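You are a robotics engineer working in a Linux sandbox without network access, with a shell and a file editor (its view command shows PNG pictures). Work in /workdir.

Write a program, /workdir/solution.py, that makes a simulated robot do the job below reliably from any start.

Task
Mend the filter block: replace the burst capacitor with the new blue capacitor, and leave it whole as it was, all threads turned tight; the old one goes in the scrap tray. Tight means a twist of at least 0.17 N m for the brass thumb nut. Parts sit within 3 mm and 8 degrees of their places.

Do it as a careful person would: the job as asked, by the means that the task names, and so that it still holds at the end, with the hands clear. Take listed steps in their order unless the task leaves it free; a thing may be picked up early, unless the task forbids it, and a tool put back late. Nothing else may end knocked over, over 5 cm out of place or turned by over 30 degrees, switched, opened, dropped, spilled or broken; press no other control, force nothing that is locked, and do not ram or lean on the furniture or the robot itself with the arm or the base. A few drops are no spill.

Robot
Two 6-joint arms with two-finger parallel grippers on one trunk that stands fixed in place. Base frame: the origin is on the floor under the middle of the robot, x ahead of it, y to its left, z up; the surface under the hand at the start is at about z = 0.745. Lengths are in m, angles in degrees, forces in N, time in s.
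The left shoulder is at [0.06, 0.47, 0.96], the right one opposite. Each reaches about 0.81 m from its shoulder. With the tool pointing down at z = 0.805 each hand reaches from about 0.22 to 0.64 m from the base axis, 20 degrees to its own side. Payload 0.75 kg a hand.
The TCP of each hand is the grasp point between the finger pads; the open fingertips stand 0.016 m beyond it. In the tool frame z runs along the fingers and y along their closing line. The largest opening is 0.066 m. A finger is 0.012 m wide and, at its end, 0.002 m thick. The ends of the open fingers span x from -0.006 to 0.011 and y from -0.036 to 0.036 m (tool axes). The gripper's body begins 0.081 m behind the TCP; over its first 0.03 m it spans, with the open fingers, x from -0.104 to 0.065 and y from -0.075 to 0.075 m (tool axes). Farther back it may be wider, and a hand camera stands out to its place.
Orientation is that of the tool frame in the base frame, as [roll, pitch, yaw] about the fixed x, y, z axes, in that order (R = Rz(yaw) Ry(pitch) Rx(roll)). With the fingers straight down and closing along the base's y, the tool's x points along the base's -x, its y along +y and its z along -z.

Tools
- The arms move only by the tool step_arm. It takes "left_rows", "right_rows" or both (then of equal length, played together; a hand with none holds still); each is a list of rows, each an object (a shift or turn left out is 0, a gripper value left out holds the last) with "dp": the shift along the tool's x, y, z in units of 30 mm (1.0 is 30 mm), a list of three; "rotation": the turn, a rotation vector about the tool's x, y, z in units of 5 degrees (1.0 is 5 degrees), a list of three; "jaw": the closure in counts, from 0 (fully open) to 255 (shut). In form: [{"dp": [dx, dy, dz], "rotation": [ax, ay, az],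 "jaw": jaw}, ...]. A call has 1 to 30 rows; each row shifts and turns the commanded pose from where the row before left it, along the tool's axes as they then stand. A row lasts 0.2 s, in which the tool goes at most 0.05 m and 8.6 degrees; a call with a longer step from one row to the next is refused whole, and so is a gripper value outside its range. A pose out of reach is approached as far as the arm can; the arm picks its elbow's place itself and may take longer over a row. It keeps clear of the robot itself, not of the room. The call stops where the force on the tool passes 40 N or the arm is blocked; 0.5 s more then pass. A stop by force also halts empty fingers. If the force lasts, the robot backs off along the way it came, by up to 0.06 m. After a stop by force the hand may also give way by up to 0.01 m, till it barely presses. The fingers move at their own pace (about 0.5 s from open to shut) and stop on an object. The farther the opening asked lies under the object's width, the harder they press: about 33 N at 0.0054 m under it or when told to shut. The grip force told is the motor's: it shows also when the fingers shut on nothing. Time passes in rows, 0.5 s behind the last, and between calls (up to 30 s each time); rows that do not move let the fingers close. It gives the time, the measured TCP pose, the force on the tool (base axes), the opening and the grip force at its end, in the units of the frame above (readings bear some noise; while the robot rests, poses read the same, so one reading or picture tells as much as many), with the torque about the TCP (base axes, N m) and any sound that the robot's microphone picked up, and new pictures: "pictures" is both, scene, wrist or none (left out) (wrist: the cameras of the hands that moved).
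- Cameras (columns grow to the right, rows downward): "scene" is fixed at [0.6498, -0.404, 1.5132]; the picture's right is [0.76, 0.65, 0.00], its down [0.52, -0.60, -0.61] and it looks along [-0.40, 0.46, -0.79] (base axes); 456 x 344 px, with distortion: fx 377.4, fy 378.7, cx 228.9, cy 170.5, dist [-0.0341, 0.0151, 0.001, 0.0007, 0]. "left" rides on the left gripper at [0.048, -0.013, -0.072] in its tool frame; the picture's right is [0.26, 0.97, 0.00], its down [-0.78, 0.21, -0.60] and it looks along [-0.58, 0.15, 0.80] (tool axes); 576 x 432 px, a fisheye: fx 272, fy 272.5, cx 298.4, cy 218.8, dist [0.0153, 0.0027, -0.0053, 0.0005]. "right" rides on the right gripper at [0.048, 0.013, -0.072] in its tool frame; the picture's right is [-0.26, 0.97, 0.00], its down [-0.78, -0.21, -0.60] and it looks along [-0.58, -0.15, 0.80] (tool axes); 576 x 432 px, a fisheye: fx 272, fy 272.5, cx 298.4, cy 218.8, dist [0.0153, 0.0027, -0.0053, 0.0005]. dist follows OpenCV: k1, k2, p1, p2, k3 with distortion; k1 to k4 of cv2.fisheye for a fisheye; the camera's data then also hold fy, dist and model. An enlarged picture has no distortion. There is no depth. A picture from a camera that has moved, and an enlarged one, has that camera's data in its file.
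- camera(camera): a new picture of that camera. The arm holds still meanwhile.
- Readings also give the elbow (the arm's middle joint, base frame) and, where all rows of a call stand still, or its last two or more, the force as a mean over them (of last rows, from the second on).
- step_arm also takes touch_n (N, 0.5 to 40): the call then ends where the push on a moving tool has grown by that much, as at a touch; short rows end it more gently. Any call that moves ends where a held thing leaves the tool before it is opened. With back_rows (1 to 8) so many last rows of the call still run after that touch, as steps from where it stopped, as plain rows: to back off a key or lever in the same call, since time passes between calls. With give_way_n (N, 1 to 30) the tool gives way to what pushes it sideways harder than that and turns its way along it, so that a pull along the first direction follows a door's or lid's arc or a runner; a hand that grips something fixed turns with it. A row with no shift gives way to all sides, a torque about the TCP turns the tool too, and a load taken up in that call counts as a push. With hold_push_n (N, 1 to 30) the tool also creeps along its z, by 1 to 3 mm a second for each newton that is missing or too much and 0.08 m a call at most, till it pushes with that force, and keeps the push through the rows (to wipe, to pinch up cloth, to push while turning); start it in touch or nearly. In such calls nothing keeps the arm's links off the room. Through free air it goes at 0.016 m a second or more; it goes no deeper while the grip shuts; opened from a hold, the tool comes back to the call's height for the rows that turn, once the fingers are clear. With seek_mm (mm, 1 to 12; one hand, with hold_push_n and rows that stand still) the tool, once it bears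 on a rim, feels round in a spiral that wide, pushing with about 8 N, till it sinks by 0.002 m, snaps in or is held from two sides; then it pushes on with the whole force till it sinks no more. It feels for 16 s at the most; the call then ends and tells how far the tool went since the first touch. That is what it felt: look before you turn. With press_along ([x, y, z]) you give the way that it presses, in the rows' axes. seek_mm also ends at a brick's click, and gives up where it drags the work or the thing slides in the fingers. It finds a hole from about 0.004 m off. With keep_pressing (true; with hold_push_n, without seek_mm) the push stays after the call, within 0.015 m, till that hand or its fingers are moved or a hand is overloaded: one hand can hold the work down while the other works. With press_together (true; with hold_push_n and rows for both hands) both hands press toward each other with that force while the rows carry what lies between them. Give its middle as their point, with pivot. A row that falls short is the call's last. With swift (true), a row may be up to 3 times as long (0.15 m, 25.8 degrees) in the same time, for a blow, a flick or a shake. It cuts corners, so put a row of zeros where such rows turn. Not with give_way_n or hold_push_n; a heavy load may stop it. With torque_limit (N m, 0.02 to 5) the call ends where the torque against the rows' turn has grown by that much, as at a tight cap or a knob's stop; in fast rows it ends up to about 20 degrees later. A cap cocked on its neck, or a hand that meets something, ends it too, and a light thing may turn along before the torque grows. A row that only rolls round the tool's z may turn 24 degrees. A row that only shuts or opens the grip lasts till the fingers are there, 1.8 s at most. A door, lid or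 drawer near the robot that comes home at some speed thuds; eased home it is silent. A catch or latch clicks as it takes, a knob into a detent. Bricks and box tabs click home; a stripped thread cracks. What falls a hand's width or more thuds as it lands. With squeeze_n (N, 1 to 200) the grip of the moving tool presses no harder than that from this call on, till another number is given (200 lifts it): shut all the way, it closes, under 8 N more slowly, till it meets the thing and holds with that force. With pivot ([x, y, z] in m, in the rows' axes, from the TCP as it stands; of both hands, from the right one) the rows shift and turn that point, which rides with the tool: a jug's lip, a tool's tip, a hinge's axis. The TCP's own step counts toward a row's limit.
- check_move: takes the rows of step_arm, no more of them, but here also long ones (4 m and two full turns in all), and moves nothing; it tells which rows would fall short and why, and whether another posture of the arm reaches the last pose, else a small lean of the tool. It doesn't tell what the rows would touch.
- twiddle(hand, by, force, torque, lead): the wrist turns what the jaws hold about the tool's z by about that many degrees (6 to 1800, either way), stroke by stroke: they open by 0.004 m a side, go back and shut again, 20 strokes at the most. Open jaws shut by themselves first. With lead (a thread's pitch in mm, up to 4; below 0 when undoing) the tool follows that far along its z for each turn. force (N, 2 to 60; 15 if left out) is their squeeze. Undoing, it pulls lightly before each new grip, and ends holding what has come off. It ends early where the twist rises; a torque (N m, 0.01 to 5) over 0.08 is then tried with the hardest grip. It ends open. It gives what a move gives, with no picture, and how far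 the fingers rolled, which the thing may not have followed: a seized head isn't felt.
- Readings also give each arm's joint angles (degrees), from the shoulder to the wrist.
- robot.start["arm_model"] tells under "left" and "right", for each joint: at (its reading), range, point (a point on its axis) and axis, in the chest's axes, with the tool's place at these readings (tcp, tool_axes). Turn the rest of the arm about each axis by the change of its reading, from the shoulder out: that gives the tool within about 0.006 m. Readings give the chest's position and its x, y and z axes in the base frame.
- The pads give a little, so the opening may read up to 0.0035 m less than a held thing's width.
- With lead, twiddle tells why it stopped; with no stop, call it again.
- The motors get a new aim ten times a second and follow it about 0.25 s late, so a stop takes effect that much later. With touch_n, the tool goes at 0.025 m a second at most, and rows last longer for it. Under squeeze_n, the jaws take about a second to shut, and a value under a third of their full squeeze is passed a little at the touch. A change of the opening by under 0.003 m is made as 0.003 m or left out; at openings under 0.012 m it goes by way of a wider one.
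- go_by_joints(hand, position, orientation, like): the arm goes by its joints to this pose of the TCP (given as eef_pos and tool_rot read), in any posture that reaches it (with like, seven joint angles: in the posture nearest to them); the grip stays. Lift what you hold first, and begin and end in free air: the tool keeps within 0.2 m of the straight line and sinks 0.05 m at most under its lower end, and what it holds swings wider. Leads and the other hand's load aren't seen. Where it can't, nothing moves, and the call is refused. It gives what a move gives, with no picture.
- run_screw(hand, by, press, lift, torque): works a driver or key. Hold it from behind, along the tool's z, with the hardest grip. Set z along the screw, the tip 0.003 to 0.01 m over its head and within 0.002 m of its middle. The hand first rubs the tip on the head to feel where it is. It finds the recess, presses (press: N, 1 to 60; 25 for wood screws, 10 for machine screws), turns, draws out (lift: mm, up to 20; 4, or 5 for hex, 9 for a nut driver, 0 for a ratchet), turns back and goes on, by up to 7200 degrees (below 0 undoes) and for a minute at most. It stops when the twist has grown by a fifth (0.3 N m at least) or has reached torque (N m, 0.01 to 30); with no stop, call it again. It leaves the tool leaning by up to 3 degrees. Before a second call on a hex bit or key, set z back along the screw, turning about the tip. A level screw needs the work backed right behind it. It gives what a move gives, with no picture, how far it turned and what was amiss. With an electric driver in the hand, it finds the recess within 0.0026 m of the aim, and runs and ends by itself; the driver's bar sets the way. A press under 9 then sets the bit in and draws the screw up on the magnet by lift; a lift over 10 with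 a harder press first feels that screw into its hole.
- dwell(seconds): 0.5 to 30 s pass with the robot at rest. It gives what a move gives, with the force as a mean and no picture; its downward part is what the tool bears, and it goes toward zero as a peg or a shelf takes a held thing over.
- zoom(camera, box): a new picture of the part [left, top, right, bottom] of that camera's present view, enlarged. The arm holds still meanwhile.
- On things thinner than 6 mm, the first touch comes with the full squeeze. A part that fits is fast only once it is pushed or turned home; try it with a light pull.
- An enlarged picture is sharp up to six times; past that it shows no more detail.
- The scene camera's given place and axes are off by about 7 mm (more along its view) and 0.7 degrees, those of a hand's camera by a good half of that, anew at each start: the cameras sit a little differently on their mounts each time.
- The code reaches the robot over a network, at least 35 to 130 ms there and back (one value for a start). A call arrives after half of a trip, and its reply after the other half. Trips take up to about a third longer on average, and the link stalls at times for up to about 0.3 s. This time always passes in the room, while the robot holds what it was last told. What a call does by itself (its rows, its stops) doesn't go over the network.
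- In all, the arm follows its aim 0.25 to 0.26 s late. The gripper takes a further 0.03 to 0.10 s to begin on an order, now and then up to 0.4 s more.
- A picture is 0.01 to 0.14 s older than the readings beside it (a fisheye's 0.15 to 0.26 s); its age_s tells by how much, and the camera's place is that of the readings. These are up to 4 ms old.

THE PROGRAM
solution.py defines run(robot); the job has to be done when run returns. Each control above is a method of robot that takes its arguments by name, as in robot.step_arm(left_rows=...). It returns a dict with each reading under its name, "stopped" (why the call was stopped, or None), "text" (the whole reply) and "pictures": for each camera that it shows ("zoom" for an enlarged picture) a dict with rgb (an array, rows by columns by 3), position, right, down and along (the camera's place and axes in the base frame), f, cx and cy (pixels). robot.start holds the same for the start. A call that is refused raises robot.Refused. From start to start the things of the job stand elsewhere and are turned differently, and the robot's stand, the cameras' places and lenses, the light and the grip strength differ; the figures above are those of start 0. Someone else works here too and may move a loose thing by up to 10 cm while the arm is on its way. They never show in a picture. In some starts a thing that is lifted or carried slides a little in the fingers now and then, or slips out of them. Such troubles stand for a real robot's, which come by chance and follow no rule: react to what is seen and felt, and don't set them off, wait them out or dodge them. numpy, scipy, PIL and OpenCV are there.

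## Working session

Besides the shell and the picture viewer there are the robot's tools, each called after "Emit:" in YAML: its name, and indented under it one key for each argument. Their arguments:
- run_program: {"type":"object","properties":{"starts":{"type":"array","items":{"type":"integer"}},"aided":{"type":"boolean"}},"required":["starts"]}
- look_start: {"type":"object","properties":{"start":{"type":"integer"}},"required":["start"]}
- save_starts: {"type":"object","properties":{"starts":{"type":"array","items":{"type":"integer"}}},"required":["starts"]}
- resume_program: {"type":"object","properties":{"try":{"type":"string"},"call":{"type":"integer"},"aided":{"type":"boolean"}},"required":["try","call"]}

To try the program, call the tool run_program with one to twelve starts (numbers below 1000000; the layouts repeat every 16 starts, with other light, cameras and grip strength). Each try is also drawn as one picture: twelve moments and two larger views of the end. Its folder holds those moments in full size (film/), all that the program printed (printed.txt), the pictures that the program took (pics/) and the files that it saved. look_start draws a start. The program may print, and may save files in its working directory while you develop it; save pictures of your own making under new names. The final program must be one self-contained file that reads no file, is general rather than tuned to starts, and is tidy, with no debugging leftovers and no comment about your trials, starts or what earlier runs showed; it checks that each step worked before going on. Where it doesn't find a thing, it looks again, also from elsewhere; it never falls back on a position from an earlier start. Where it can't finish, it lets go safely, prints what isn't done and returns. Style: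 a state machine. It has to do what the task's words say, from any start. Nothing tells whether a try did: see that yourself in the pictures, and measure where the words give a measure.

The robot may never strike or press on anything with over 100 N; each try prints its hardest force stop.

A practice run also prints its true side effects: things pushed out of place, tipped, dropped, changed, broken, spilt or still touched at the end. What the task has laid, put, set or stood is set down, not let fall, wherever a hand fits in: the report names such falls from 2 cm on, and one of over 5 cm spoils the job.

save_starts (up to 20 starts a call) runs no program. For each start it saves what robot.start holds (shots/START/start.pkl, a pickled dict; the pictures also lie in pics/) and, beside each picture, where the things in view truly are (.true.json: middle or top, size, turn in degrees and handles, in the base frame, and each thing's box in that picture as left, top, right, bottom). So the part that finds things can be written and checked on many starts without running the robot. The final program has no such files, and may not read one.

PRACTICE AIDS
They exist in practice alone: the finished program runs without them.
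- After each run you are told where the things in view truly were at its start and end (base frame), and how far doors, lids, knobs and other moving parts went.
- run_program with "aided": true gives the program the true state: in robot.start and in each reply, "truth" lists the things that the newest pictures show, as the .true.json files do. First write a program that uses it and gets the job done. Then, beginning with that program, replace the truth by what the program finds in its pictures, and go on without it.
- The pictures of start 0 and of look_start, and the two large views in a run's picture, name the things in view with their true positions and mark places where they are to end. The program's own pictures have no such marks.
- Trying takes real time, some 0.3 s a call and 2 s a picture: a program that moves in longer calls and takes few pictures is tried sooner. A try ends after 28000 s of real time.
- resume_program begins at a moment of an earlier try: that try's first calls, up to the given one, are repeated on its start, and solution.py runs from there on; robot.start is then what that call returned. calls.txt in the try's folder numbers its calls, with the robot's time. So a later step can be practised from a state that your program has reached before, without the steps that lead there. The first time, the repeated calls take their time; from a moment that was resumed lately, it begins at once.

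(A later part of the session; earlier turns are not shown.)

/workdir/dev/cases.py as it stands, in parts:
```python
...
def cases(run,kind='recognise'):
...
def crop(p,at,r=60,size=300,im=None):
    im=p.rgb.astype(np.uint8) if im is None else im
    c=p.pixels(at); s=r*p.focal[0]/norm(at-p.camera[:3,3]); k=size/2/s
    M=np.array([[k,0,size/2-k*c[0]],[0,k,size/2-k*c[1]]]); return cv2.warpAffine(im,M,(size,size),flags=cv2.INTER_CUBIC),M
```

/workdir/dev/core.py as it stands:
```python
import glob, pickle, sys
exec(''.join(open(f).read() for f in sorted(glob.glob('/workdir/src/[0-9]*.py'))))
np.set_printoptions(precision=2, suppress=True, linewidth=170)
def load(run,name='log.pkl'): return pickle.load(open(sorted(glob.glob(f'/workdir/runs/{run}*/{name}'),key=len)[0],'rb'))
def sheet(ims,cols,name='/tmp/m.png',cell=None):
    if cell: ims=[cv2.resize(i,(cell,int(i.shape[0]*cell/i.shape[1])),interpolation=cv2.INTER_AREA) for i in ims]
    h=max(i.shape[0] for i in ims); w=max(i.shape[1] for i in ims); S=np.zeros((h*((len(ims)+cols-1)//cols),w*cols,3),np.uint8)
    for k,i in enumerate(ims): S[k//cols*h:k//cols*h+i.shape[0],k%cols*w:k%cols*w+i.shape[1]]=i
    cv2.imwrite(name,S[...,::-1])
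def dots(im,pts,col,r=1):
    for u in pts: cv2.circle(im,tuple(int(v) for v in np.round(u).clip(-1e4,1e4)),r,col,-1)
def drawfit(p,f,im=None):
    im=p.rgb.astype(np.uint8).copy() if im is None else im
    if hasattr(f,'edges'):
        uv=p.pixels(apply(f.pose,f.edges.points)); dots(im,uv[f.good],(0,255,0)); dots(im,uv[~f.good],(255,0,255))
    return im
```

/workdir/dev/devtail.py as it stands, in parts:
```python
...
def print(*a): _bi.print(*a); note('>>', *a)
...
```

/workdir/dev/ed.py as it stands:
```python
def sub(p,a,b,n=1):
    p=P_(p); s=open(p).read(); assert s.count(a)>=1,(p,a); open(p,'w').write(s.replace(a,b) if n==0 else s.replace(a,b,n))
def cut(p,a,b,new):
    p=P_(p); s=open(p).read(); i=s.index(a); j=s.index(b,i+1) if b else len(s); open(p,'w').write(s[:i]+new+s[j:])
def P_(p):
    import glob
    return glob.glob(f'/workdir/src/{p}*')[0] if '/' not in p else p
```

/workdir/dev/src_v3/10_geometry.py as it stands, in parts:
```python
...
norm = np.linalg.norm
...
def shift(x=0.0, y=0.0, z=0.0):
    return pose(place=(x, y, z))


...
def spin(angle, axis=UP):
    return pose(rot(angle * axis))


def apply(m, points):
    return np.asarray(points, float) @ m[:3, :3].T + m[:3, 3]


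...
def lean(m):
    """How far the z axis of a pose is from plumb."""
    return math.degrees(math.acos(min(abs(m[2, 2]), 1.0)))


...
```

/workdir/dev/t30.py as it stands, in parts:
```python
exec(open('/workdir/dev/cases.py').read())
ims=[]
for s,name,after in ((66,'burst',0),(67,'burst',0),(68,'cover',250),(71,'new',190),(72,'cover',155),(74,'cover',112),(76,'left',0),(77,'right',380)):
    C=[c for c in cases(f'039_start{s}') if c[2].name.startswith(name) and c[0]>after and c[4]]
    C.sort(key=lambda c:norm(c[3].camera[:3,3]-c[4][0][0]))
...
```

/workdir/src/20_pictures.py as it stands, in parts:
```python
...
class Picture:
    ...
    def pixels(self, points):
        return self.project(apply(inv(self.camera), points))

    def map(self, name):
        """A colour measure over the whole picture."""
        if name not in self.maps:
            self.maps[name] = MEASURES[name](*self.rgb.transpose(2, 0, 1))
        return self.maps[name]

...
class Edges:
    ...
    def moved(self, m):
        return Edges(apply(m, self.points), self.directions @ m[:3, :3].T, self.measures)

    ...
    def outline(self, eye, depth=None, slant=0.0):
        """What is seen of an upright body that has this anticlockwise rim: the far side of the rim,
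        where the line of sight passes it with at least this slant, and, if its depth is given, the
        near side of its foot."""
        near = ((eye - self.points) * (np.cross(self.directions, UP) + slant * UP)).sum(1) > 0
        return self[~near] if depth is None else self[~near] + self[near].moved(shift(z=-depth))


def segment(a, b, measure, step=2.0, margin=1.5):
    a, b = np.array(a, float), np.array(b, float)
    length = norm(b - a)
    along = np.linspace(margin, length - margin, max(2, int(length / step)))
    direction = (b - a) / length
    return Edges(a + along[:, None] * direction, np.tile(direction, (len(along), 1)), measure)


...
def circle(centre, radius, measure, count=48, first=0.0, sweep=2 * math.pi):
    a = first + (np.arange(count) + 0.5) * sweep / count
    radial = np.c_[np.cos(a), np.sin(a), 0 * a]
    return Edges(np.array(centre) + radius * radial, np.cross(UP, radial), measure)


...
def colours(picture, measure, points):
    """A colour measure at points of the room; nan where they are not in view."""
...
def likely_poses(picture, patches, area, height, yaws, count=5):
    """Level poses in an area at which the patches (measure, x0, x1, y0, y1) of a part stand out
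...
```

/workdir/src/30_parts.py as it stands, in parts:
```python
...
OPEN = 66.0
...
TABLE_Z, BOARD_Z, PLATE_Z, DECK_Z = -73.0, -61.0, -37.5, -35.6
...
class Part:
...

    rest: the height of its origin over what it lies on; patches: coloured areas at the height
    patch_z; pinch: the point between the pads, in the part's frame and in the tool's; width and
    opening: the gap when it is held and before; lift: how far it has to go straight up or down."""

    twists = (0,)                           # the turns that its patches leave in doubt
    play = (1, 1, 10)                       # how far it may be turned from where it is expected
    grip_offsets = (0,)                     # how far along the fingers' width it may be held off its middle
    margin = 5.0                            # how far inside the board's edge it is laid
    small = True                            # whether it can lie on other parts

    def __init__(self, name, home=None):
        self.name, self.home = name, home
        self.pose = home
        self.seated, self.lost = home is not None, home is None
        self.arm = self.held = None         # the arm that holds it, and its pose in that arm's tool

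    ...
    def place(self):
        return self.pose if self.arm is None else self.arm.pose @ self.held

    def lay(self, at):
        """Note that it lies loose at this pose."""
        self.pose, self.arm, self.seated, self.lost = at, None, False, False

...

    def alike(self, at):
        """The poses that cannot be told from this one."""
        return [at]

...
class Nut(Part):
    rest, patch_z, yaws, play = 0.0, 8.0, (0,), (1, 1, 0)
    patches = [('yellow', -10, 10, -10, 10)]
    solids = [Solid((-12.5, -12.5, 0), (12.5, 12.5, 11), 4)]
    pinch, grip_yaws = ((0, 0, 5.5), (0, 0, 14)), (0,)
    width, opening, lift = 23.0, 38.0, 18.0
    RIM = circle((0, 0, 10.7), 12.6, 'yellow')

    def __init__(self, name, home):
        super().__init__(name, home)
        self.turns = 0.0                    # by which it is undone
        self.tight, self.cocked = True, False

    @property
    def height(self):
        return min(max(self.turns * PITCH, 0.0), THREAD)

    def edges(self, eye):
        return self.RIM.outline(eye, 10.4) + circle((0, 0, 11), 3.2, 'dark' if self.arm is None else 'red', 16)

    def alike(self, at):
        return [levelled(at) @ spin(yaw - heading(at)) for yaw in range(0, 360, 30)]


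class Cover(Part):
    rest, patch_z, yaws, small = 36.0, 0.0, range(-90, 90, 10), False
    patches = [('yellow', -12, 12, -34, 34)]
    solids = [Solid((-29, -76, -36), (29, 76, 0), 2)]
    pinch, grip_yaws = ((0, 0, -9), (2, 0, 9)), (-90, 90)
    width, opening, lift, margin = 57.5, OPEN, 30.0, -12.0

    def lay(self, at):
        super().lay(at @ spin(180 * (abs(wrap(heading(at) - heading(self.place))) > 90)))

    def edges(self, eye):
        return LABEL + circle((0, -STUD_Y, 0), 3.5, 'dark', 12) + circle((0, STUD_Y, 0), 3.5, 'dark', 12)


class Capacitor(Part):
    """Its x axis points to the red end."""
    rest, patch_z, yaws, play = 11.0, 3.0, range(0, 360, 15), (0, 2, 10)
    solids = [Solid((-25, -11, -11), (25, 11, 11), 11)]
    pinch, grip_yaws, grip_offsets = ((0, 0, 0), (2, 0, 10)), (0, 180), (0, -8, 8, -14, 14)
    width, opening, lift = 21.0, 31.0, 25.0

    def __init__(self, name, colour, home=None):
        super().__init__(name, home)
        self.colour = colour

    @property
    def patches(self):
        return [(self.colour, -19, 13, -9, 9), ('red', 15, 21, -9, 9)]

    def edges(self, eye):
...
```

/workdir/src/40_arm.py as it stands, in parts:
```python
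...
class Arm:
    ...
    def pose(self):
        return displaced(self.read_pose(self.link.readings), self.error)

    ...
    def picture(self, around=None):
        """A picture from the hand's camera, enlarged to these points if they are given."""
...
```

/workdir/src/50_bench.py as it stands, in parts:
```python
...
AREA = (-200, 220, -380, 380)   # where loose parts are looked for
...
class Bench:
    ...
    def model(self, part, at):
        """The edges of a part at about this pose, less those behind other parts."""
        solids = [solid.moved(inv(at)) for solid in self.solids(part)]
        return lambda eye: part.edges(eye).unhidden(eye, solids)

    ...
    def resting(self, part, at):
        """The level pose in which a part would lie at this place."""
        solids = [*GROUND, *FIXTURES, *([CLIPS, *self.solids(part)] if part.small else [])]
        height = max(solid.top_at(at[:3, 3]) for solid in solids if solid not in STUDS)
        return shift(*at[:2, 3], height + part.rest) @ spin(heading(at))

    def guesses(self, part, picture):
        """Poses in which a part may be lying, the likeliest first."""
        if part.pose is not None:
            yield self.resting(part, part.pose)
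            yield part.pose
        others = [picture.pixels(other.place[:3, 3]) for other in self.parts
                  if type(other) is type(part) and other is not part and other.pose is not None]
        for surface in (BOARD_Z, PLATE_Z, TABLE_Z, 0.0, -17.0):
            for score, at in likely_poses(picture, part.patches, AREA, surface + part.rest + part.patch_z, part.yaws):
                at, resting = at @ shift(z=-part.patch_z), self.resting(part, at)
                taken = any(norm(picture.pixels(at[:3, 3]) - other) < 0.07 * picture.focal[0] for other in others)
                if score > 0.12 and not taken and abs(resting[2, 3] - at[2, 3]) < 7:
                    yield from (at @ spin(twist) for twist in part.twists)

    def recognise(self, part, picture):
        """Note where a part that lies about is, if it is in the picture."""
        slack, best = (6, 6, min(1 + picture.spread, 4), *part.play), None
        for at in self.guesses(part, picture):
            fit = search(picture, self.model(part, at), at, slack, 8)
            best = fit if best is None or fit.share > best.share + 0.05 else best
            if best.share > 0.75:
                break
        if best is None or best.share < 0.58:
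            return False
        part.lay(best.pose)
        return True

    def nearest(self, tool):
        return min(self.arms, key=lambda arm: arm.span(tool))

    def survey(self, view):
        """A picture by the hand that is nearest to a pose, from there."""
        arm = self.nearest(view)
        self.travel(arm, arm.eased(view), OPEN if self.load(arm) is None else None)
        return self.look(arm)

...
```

View /tmp/m.png

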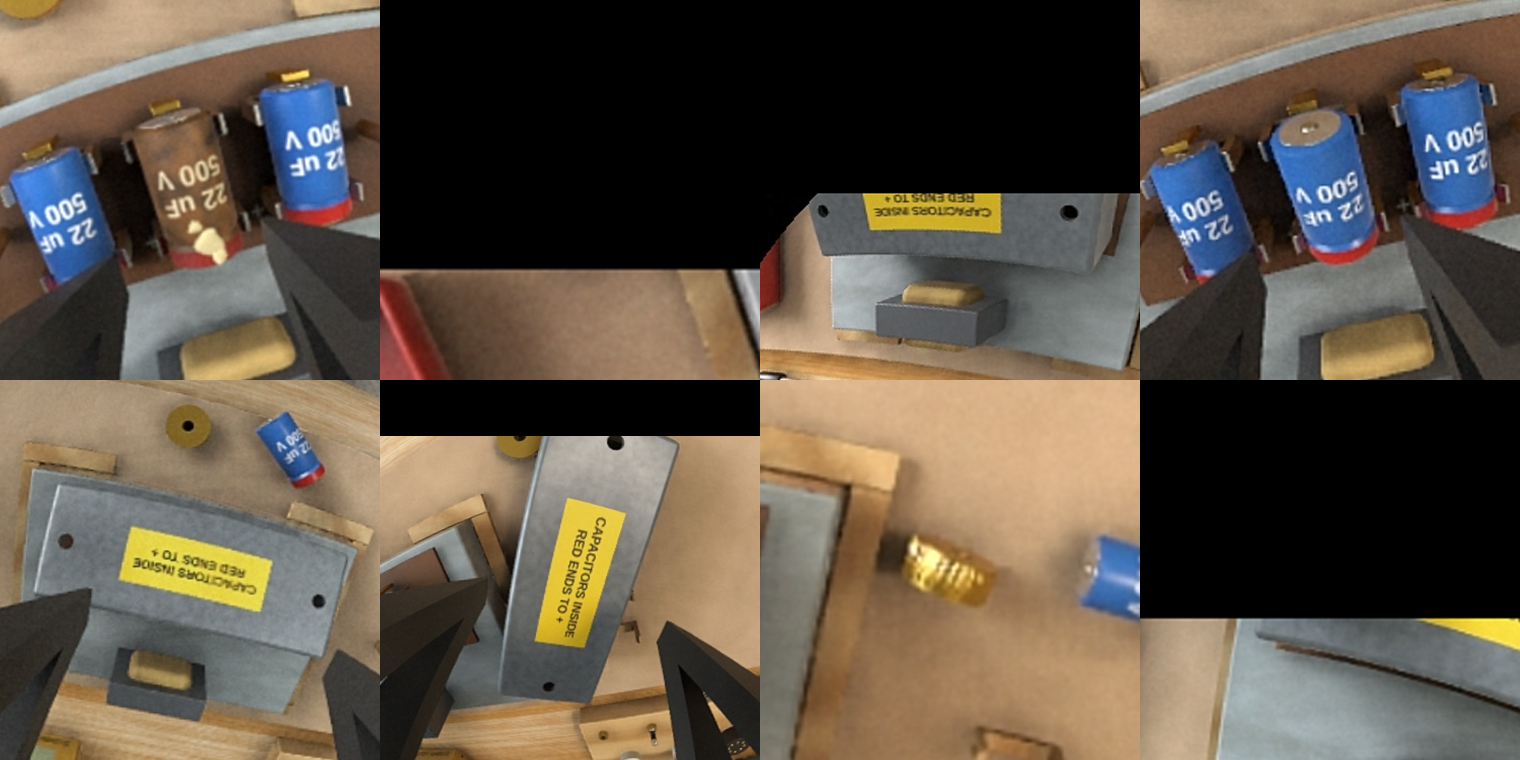

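```bash
cd /workdir; grep -hoE "<brass t \[[^]]*\] [-0-9.]+ 1[67][0-9]>|<brass t \[[^]]*\] [-0-9.]+ 180>" runs/03*/trace.txt | sort | uniq -c | head; python3 - <<'E'
exec(open('/workdir/dev/ed.py').read())
cut('50',"    def guesses(","    def nearest(",'''    def guesses(self, part, picture):
        """Poses in which a part may be lying, the likeliest first, and whether it has tumbled there."""
        if part.pose is not None:
            yield self.resting(part, part.pose), False
            yield part.pose, bool(part.tumbles)
        taken = [picture.pixels(other.place[:3, 3]) for other in self.parts
                 if type(other) is type(part) and other is not part and not other.lost]
        spots = sorted((spot for surface in (BOARD_Z, PLATE_Z, TABLE_Z, 0.0, -17.0) for spot in likely_poses(
            picture, part.patches, AREA, surface + part.rest + part.patch_z, part.yaws)), key=lambda spot: -spot[0])
        places = []
        for score, at in spots:
            at = at @ shift(z=-part.patch_z)
            pixel = picture.pixels(at[:3, 3])
            free = all(norm(pixel - other) > 0.07 * picture.focal[0] for other in taken)
            if score > 0.12 and free and abs(self.resting(part, at)[2, 3] - at[2, 3]) < 7:
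                yield from ((at @ spin(twist), False) for twist in part.twists)
                if all(norm(pixel - picture.pixels(other[:3, 3])) > 0.07 * picture.focal[0] for other in places):
                    places.append(at)
        yield from ((at @ tumble, True) for at in places[:3] for tumble in part.tumbles)

    def recognise(self, part, picture):
        """Note where a part that lies about is, if it is in the picture."""
        best, found = 0.58, None
        for at, tumbled in self.guesses(part, picture):
            slack = (10, 10, 10, *part.sway) if tumbled else (6, 6, min(1 + picture.spread, 4), *part.play)
            fit = search(picture, self.model(part, at), at, slack, 8, pivot=part.middle)
            if fit.share - 0.08 * tumbled > best:
                best, found = fit.share - 0.08 * tumbled, fit.pose
            if best > 0.78:
                break
        if found is not None:
            part.lay(found)
        return found is not None

''')
sub('30',"""    margin = 5.0   ""","""    tumbles, sway = (), None                # other ways to lie than level, and how far it may be turned from them
    middle = (0, 0, 0)
    margin = 5.0   """)
sub('30',"""    RIM = circle((0, 0, 10.7), 12.6, 'yellow')
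""","""    middle, sway = (0, 0, 5.5), (20, 20, 0)
    tumbles = [shift(z=10) @ spin(yaw) @ spin(tilt, Y) @ shift(z=-5.5)
               for tilt, sweep in ((90, 180), (35, 360)) for yaw in range(0, sweep, sweep // 6)]
""")
cut('30',"        return self.RIM.outline(eye, 10.4)","    def alike(",'''        if eye[2] < 5.5:
            return self.edges(apply(self.OVER, eye)).moved(self.OVER)
        rim, hole = circle((0, 0, 10.7), 12.6, 'yellow'), circle((0, 0, 11), 3.2, 'dark' if self.arm is None else 'red', 16)
        edges = rim.outline(eye, 10.4)
        for sign in (-1, 1):
            angle = math.atan2(eye[1], eye[0]) + sign * math.acos(12.6 / max(norm(eye[:2]), 12.7))
            side = segment((12.6, 0, 0), (12.6, 0, 11), 'yellow', 1.2).moved(spin(math.degrees(angle)))
            edges = edges + (side if sign > 0 else -side)[:8 * (norm(eye[:2]) > eye[2])]
        return edges + hole[:16 * (eye[2] > 0.4 * norm(eye))]

''')
sub('30',"    def __init__(self, name, home):\n        super().__init__(name, home)\n        self.turns","    OVER = shift(z=11) @ spin(180, X)\n\n    def __init__(self, name, home):\n        super().__init__(name, home)\n        self.turns")
sub('30',"""57.5, OPEN, 30.0, -12.0
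""","""57.5, OPEN, 30.0, -12.0
    tumbles, sway = [shift(z=10) @ spin(tilt, Y) for tilt in (0, -22, 22)], (15, 15, 10)
""")
sub('30',"""21.0, 31.0, 25.0
""","""21.0, 31.0, 25.0
    tumbles, sway = [shift(z=3) @ spin(tilt, Y) for tilt in (0, -20, 20)], (0, 15, 12)
""")
E
cat > dev/t31.py <<'E'
exec(open('/workdir/dev/cases.py').read())
from multiprocessing import Pool
import os
exec(os.environ.get('X',''))
last=[]; _s=search
def search(*a,**k):
    f=_s(*a,**k); last.append(f); return f
def one(a):
    s,name,after,step=a; out=[]; seen=set(); ims=[]
    for n,J,part,p,T in cases(f'039_start{s}'):
        key=tuple((p.camera[:3,3]/15).round())
        if not part.name.startswith(name) or n<=after or key in seen: continue
        seen.add(key)
        for q in J.parts:
            if q.lost and q.pose is not None: q.pose=J.resting(q,q.pose)
        if part.pose is not None and os.environ.get('FRESH'): part.pose=J.resting(part,shift(20,20)@part.pose)
        vis=bool(T) and not np.isnan(colours(p,'red',T[0][0]+np.array([[8,8,0],[-8,8,0],[8,-8,0],[-8,-8,0.]]))).any()
        last.clear(); t=time.time(); ok=J.recognise(part,p); t=time.time()-t
        if not ok and not vis: continue
        if not ok: out.append(f'#{n} MISS {max([f.share for f in last]+[0]):.2f}'); f=max(last,key=lambda f:f.share) if last else None; bad=True
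        else:
            f=[f for f in last if norm(f.pose[:3,3]-part.pose[:3,3])<1e-6][0]
            c=apply(part.pose,(0,0,-18) if name=='cover' else part.middle); e=c-T[0][0] if T else c
            tilt=np.degrees(np.arcsin(part.pose[2,0])) if isinstance(part,Capacitor) else lean(part.pose)
            bad=norm(e)>6
            out.append(f'#{n} {f.share:.2f} e{norm(e[:2]):.0f},{e[2]:.0f} t{tilt:.0f}'+(' BAD' if bad else ''))
        if bad and vis and f is not None:
            im,M=crop(p,T[0][0],100 if name=='cover' else 45,260)
            if hasattr(f,'edges'):
                uv=p.pixels(apply(f.pose,f.edges.points))@M[:,:2].T+M[:,2]; dots(im,uv[f.good],(0,255,0)); dots(im,uv[~f.good],(255,0,255))
            cv2.putText(im,f'{s} {n}',(2,14),0,.5,(255,255,255)); ims.append(im)
    return f'{s} {name}: '+' | '.join(out),ims[:3]
A=[(66,'burst',0,1),(67,'burst',0,1),(68,'cover',250,1),(71,'new',190,1),(72,'cover',155,1),(74,'cover',112,1),(76,'left',0,1),(77,'right',380,1)]
if len(sys.argv)>1: A=[a for a in A if str(a[0]) in sys.argv[1:]]
R=Pool(8).map(one,A)
for r in R: print(r[0])
I=sum((r[1] for r in R),[])
if I: sheet(I,6)
E
nproc; time OMP_NUM_THREADS=1 python3 dev/t31.py
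```

```text
2
66 burst: #161 MISS 0.63 | #166 MISS 0.44 | #169 MISS 0.63 | #172 0.80 e1,1 t-0 | #176 MISS 0.51 | #180 MISS 0.53 | #398 MISS 0.51
67 burst: #159 MISS 0.41 | #161 0.60 e90,24 t0 BAD | #164 MISS 0.58 | #168 0.64 e87,24 t0 BAD | #174 MISS 0.46 | #177 MISS 0.34 | #186 MISS 0.41 | #191 MISS 0.50 | #215 MISS 0.46 | #303 MISS 0.56
68 cover: #251 0.87 e2,2 t25 | #254 0.94 e0,-0 t24 | #257 0.80 e8,15 t29 BAD | #260 0.73 e15,21 t19 BAD | #263 0.95 e6,-4 t23 BAD | #266 0.93 e4,-4 t23 | #272 0.72 e6,3 t24 BAD | #275 0.92 e0,-0 t24 | #277 0.66 e4,17 t12 BAD | #286 0.75 e10,16 t30 BAD | #295 0.93 e4,-4 t23 | #301 0.71 e6,1 t25 | #304 0.92 e0,0 t24 | #318 0.74 e14,19 t19 BAD | #321 0.95 e6,-4 t23 BAD | #335 0.76 e3,12 t30 BAD | #356 0.84 e6,-5 t23 BAD | #359 0.75 e7,3 t24 BAD | #379 0.93 e6,-4 t23 BAD
71 new: #193 0.83 e1,1 t-16 | #196 0.77 e3,5 t-17
72 cover: #157 0.97 e3,-1 t16 | #159 0.90 e3,14 t21 BAD | #161 0.97 e2,-1 t21 | #164 0.90 e2,0 t22 | #173 0.89 e3,-2 t22 | #176 0.80 e1,0 t24 | #186 0.97 e3,-0 t18 | #188 0.89 e4,14 t21 BAD | #190 0.97 e2,-1 t21 | #202 0.89 e4,-2 t22
74 cover: #135 0.95 e1,0 t10 | #137 0.79 e3,-10 t0 BAD | #140 0.97 e1,-0 t10 | #145 0.95 e2,-1 t7 | #151 0.95 e1,1 t10 | #164 0.96 e1,-0 t10 | #169 0.95 e3,-0 t7 | #187 0.95 e3,-1 t6
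76 left: #63 MISS 0.54 | #66 MISS 0.64 | #72 0.72 e117,55 t90 BAD | #75 MISS 0.58 | #78 MISS 0.61 | #81 0.69 e141,55 t79 BAD | #88 0.75 e171,58 t43 BAD | #92 0.68 e112,54 t77 BAD | #104 MISS 0.62
77 right: #382 0.75 e3,-4 t46 | #388 0.73 e79,1 t88 BAD | #391 0.80 e27,-0 t73 BAD | #396 0.86 e25,-16 t86 BAD | #399 0.83 e1,-2 t88 | #402 0.67 e53,1 t88 BAD | #405 0.69 e5,-5 t86 BAD | #415 0.82 e1,-3 t89 | #422 0.71 e73,-2 t89 BAD | #467 0.76 e3,-9 t88 BAD | #544 0.75 e2,-3 t48 | #546 0.71 e85,-2 t26 BAD | #548 0.83 e3,-2 t45 | #647 0.77 e4,-3 t46 | #715 0.94 e1,-1 t88 | #773 0.76 e4,-4 t47
real	4m20.234s
user	7m31.111s
sys	0m3.683s
```

View /tmp/m.png

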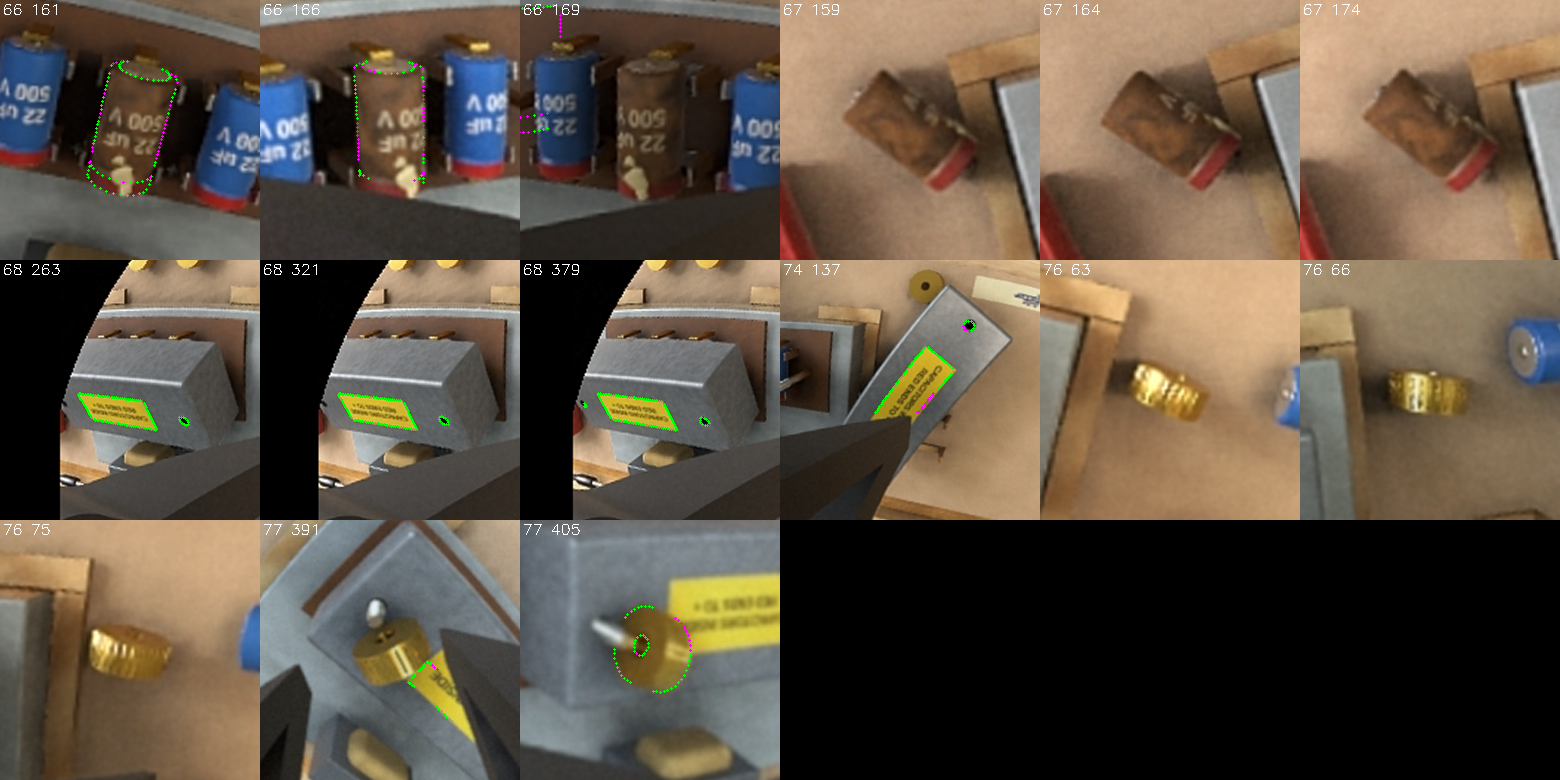

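```bash
cd /workdir; cat > dev/t32.py <<'E'
exec(open('/workdir/dev/cases.py').read())
ims=[]
for s,name,calls in ((67,'burst',(159,164)),(66,'burst',(161,169)),(76,'left',(63,66))):
    for n,J,part,p,T in cases(f'039_start{s}'):
        if n in calls and part.name.startswith(name):
            im=p.rgb.astype(np.uint8).copy(); out=[]
            for k,(sc,at) in enumerate(likely_poses(p,part.patches,AREA,BOARD_Z+part.rest+part.patch_z,part.yaws,12)):
                u=p.pixels(at[:3,3]); cv2.putText(im,str(k),(int(u[0]),int(u[1])),0,.6,(0,255,0),2); out.append(f'{sc:.2f}'+('*' if norm(u-p.pixels(T[0][0]))<12 else ''))
            print(s,n,' '.join(out)); ims.append(im)
sheet(ims,3,cell=520)
E
python3 dev/t32.py
```

```text
67 159 0.67 0.58 0.57 0.56 0.56 0.52 0.50 0.49 0.49 0.49 0.48 0.47
67 164 0.71 0.61 0.59 0.58 0.57 0.56 0.54 0.53 0.50 0.50 0.49 0.47
66 161 0.61 0.59 0.57 0.56 0.52 0.51 0.50 0.48 0.45 0.44 0.44 0.44
66 169 0.56 0.49 0.45 0.44 0.44 0.43 0.43 0.42 0.41 0.40 0.39 0.38
76 63 0.28 0.28 0.24 0.20 0.20 0.13 0.12 0.12 0.12 0.11* 0.11 0.09
76 66 0.30 0.29 0.23 0.21 0.20 0.20 0.19 0.13 0.13 0.12 0.11 0.11
```

View /tmp/m.png

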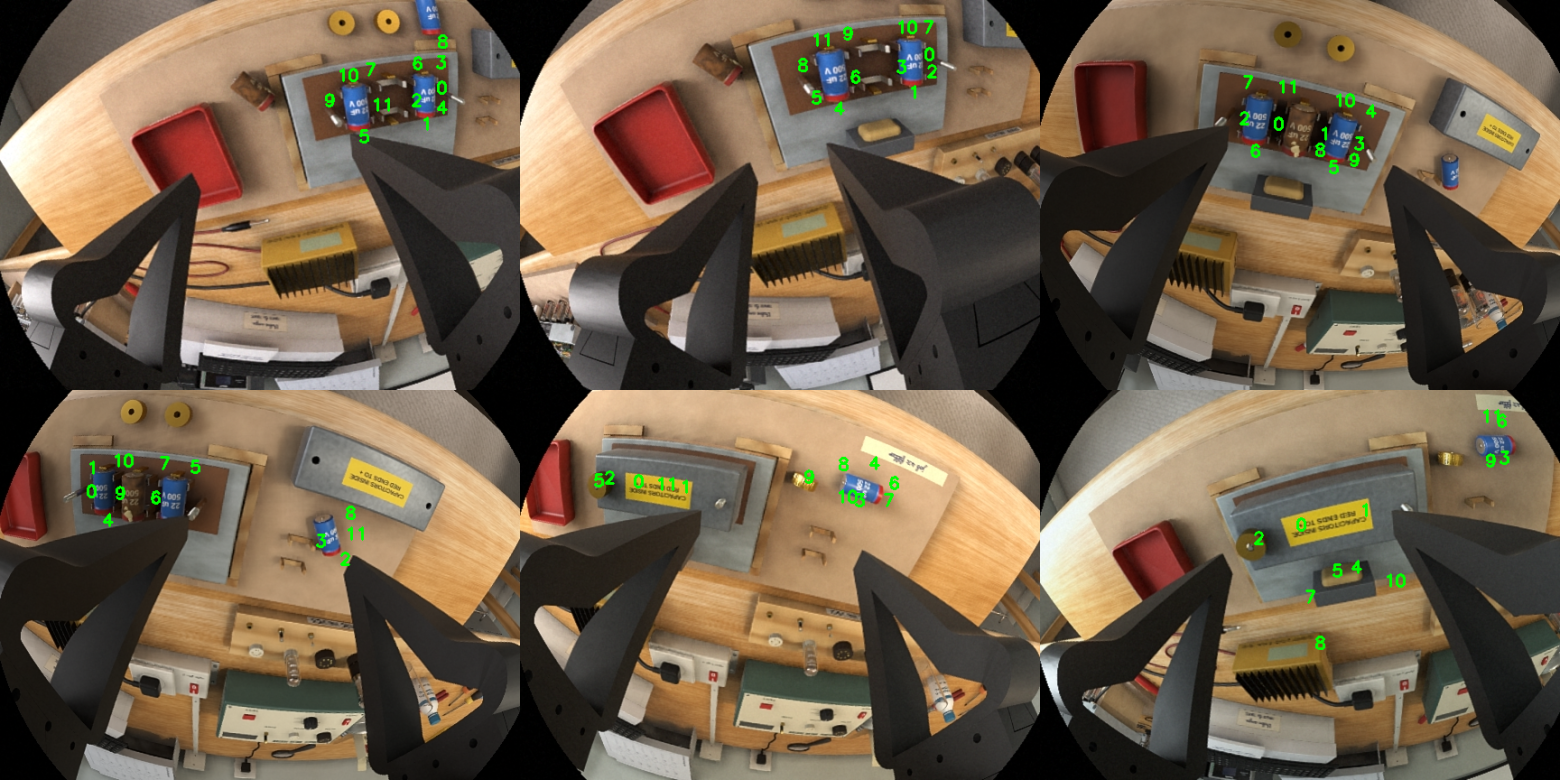

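```bash
cd /workdir; wc -l src/*.py; ls dev | head -80
```

```text
  127 src/10_geometry.py
  300 src/20_pictures.py
  233 src/30_parts.py
  286 src/40_arm.py
  356 src/50_bench.py
  305 src/60_job.py
 1607 total
b2.py
b3.py
b4.py
bundle.py
calib.pkl
cases.py
collect.py
core.py
devtail.py
ed.py
faults.py
geo.py
last.sh
mk.sh
mont.py
show.py
src_v0
src_v1
src_v2
src_v3
sum.py
t1.py
t10.py
t11.py
t12.py
t13.py
t14.py
t15.py
t16.py
t17.py
t18.py
t19.py
t2.pkl
t2.py
t20.py
t21.py
t22.py
t23.py
t24.py
t25.py
t26.py
t27.py
t28.py
t29.py
t3.pkl
t3.py
t30.py
t31.py
t32.py
t4.py
t5.py
t6.py
t7.py
t8.py
t9.py
tc.sh
tr.sh
trayfit.py
trk.py
xlib.py
xp.py
```

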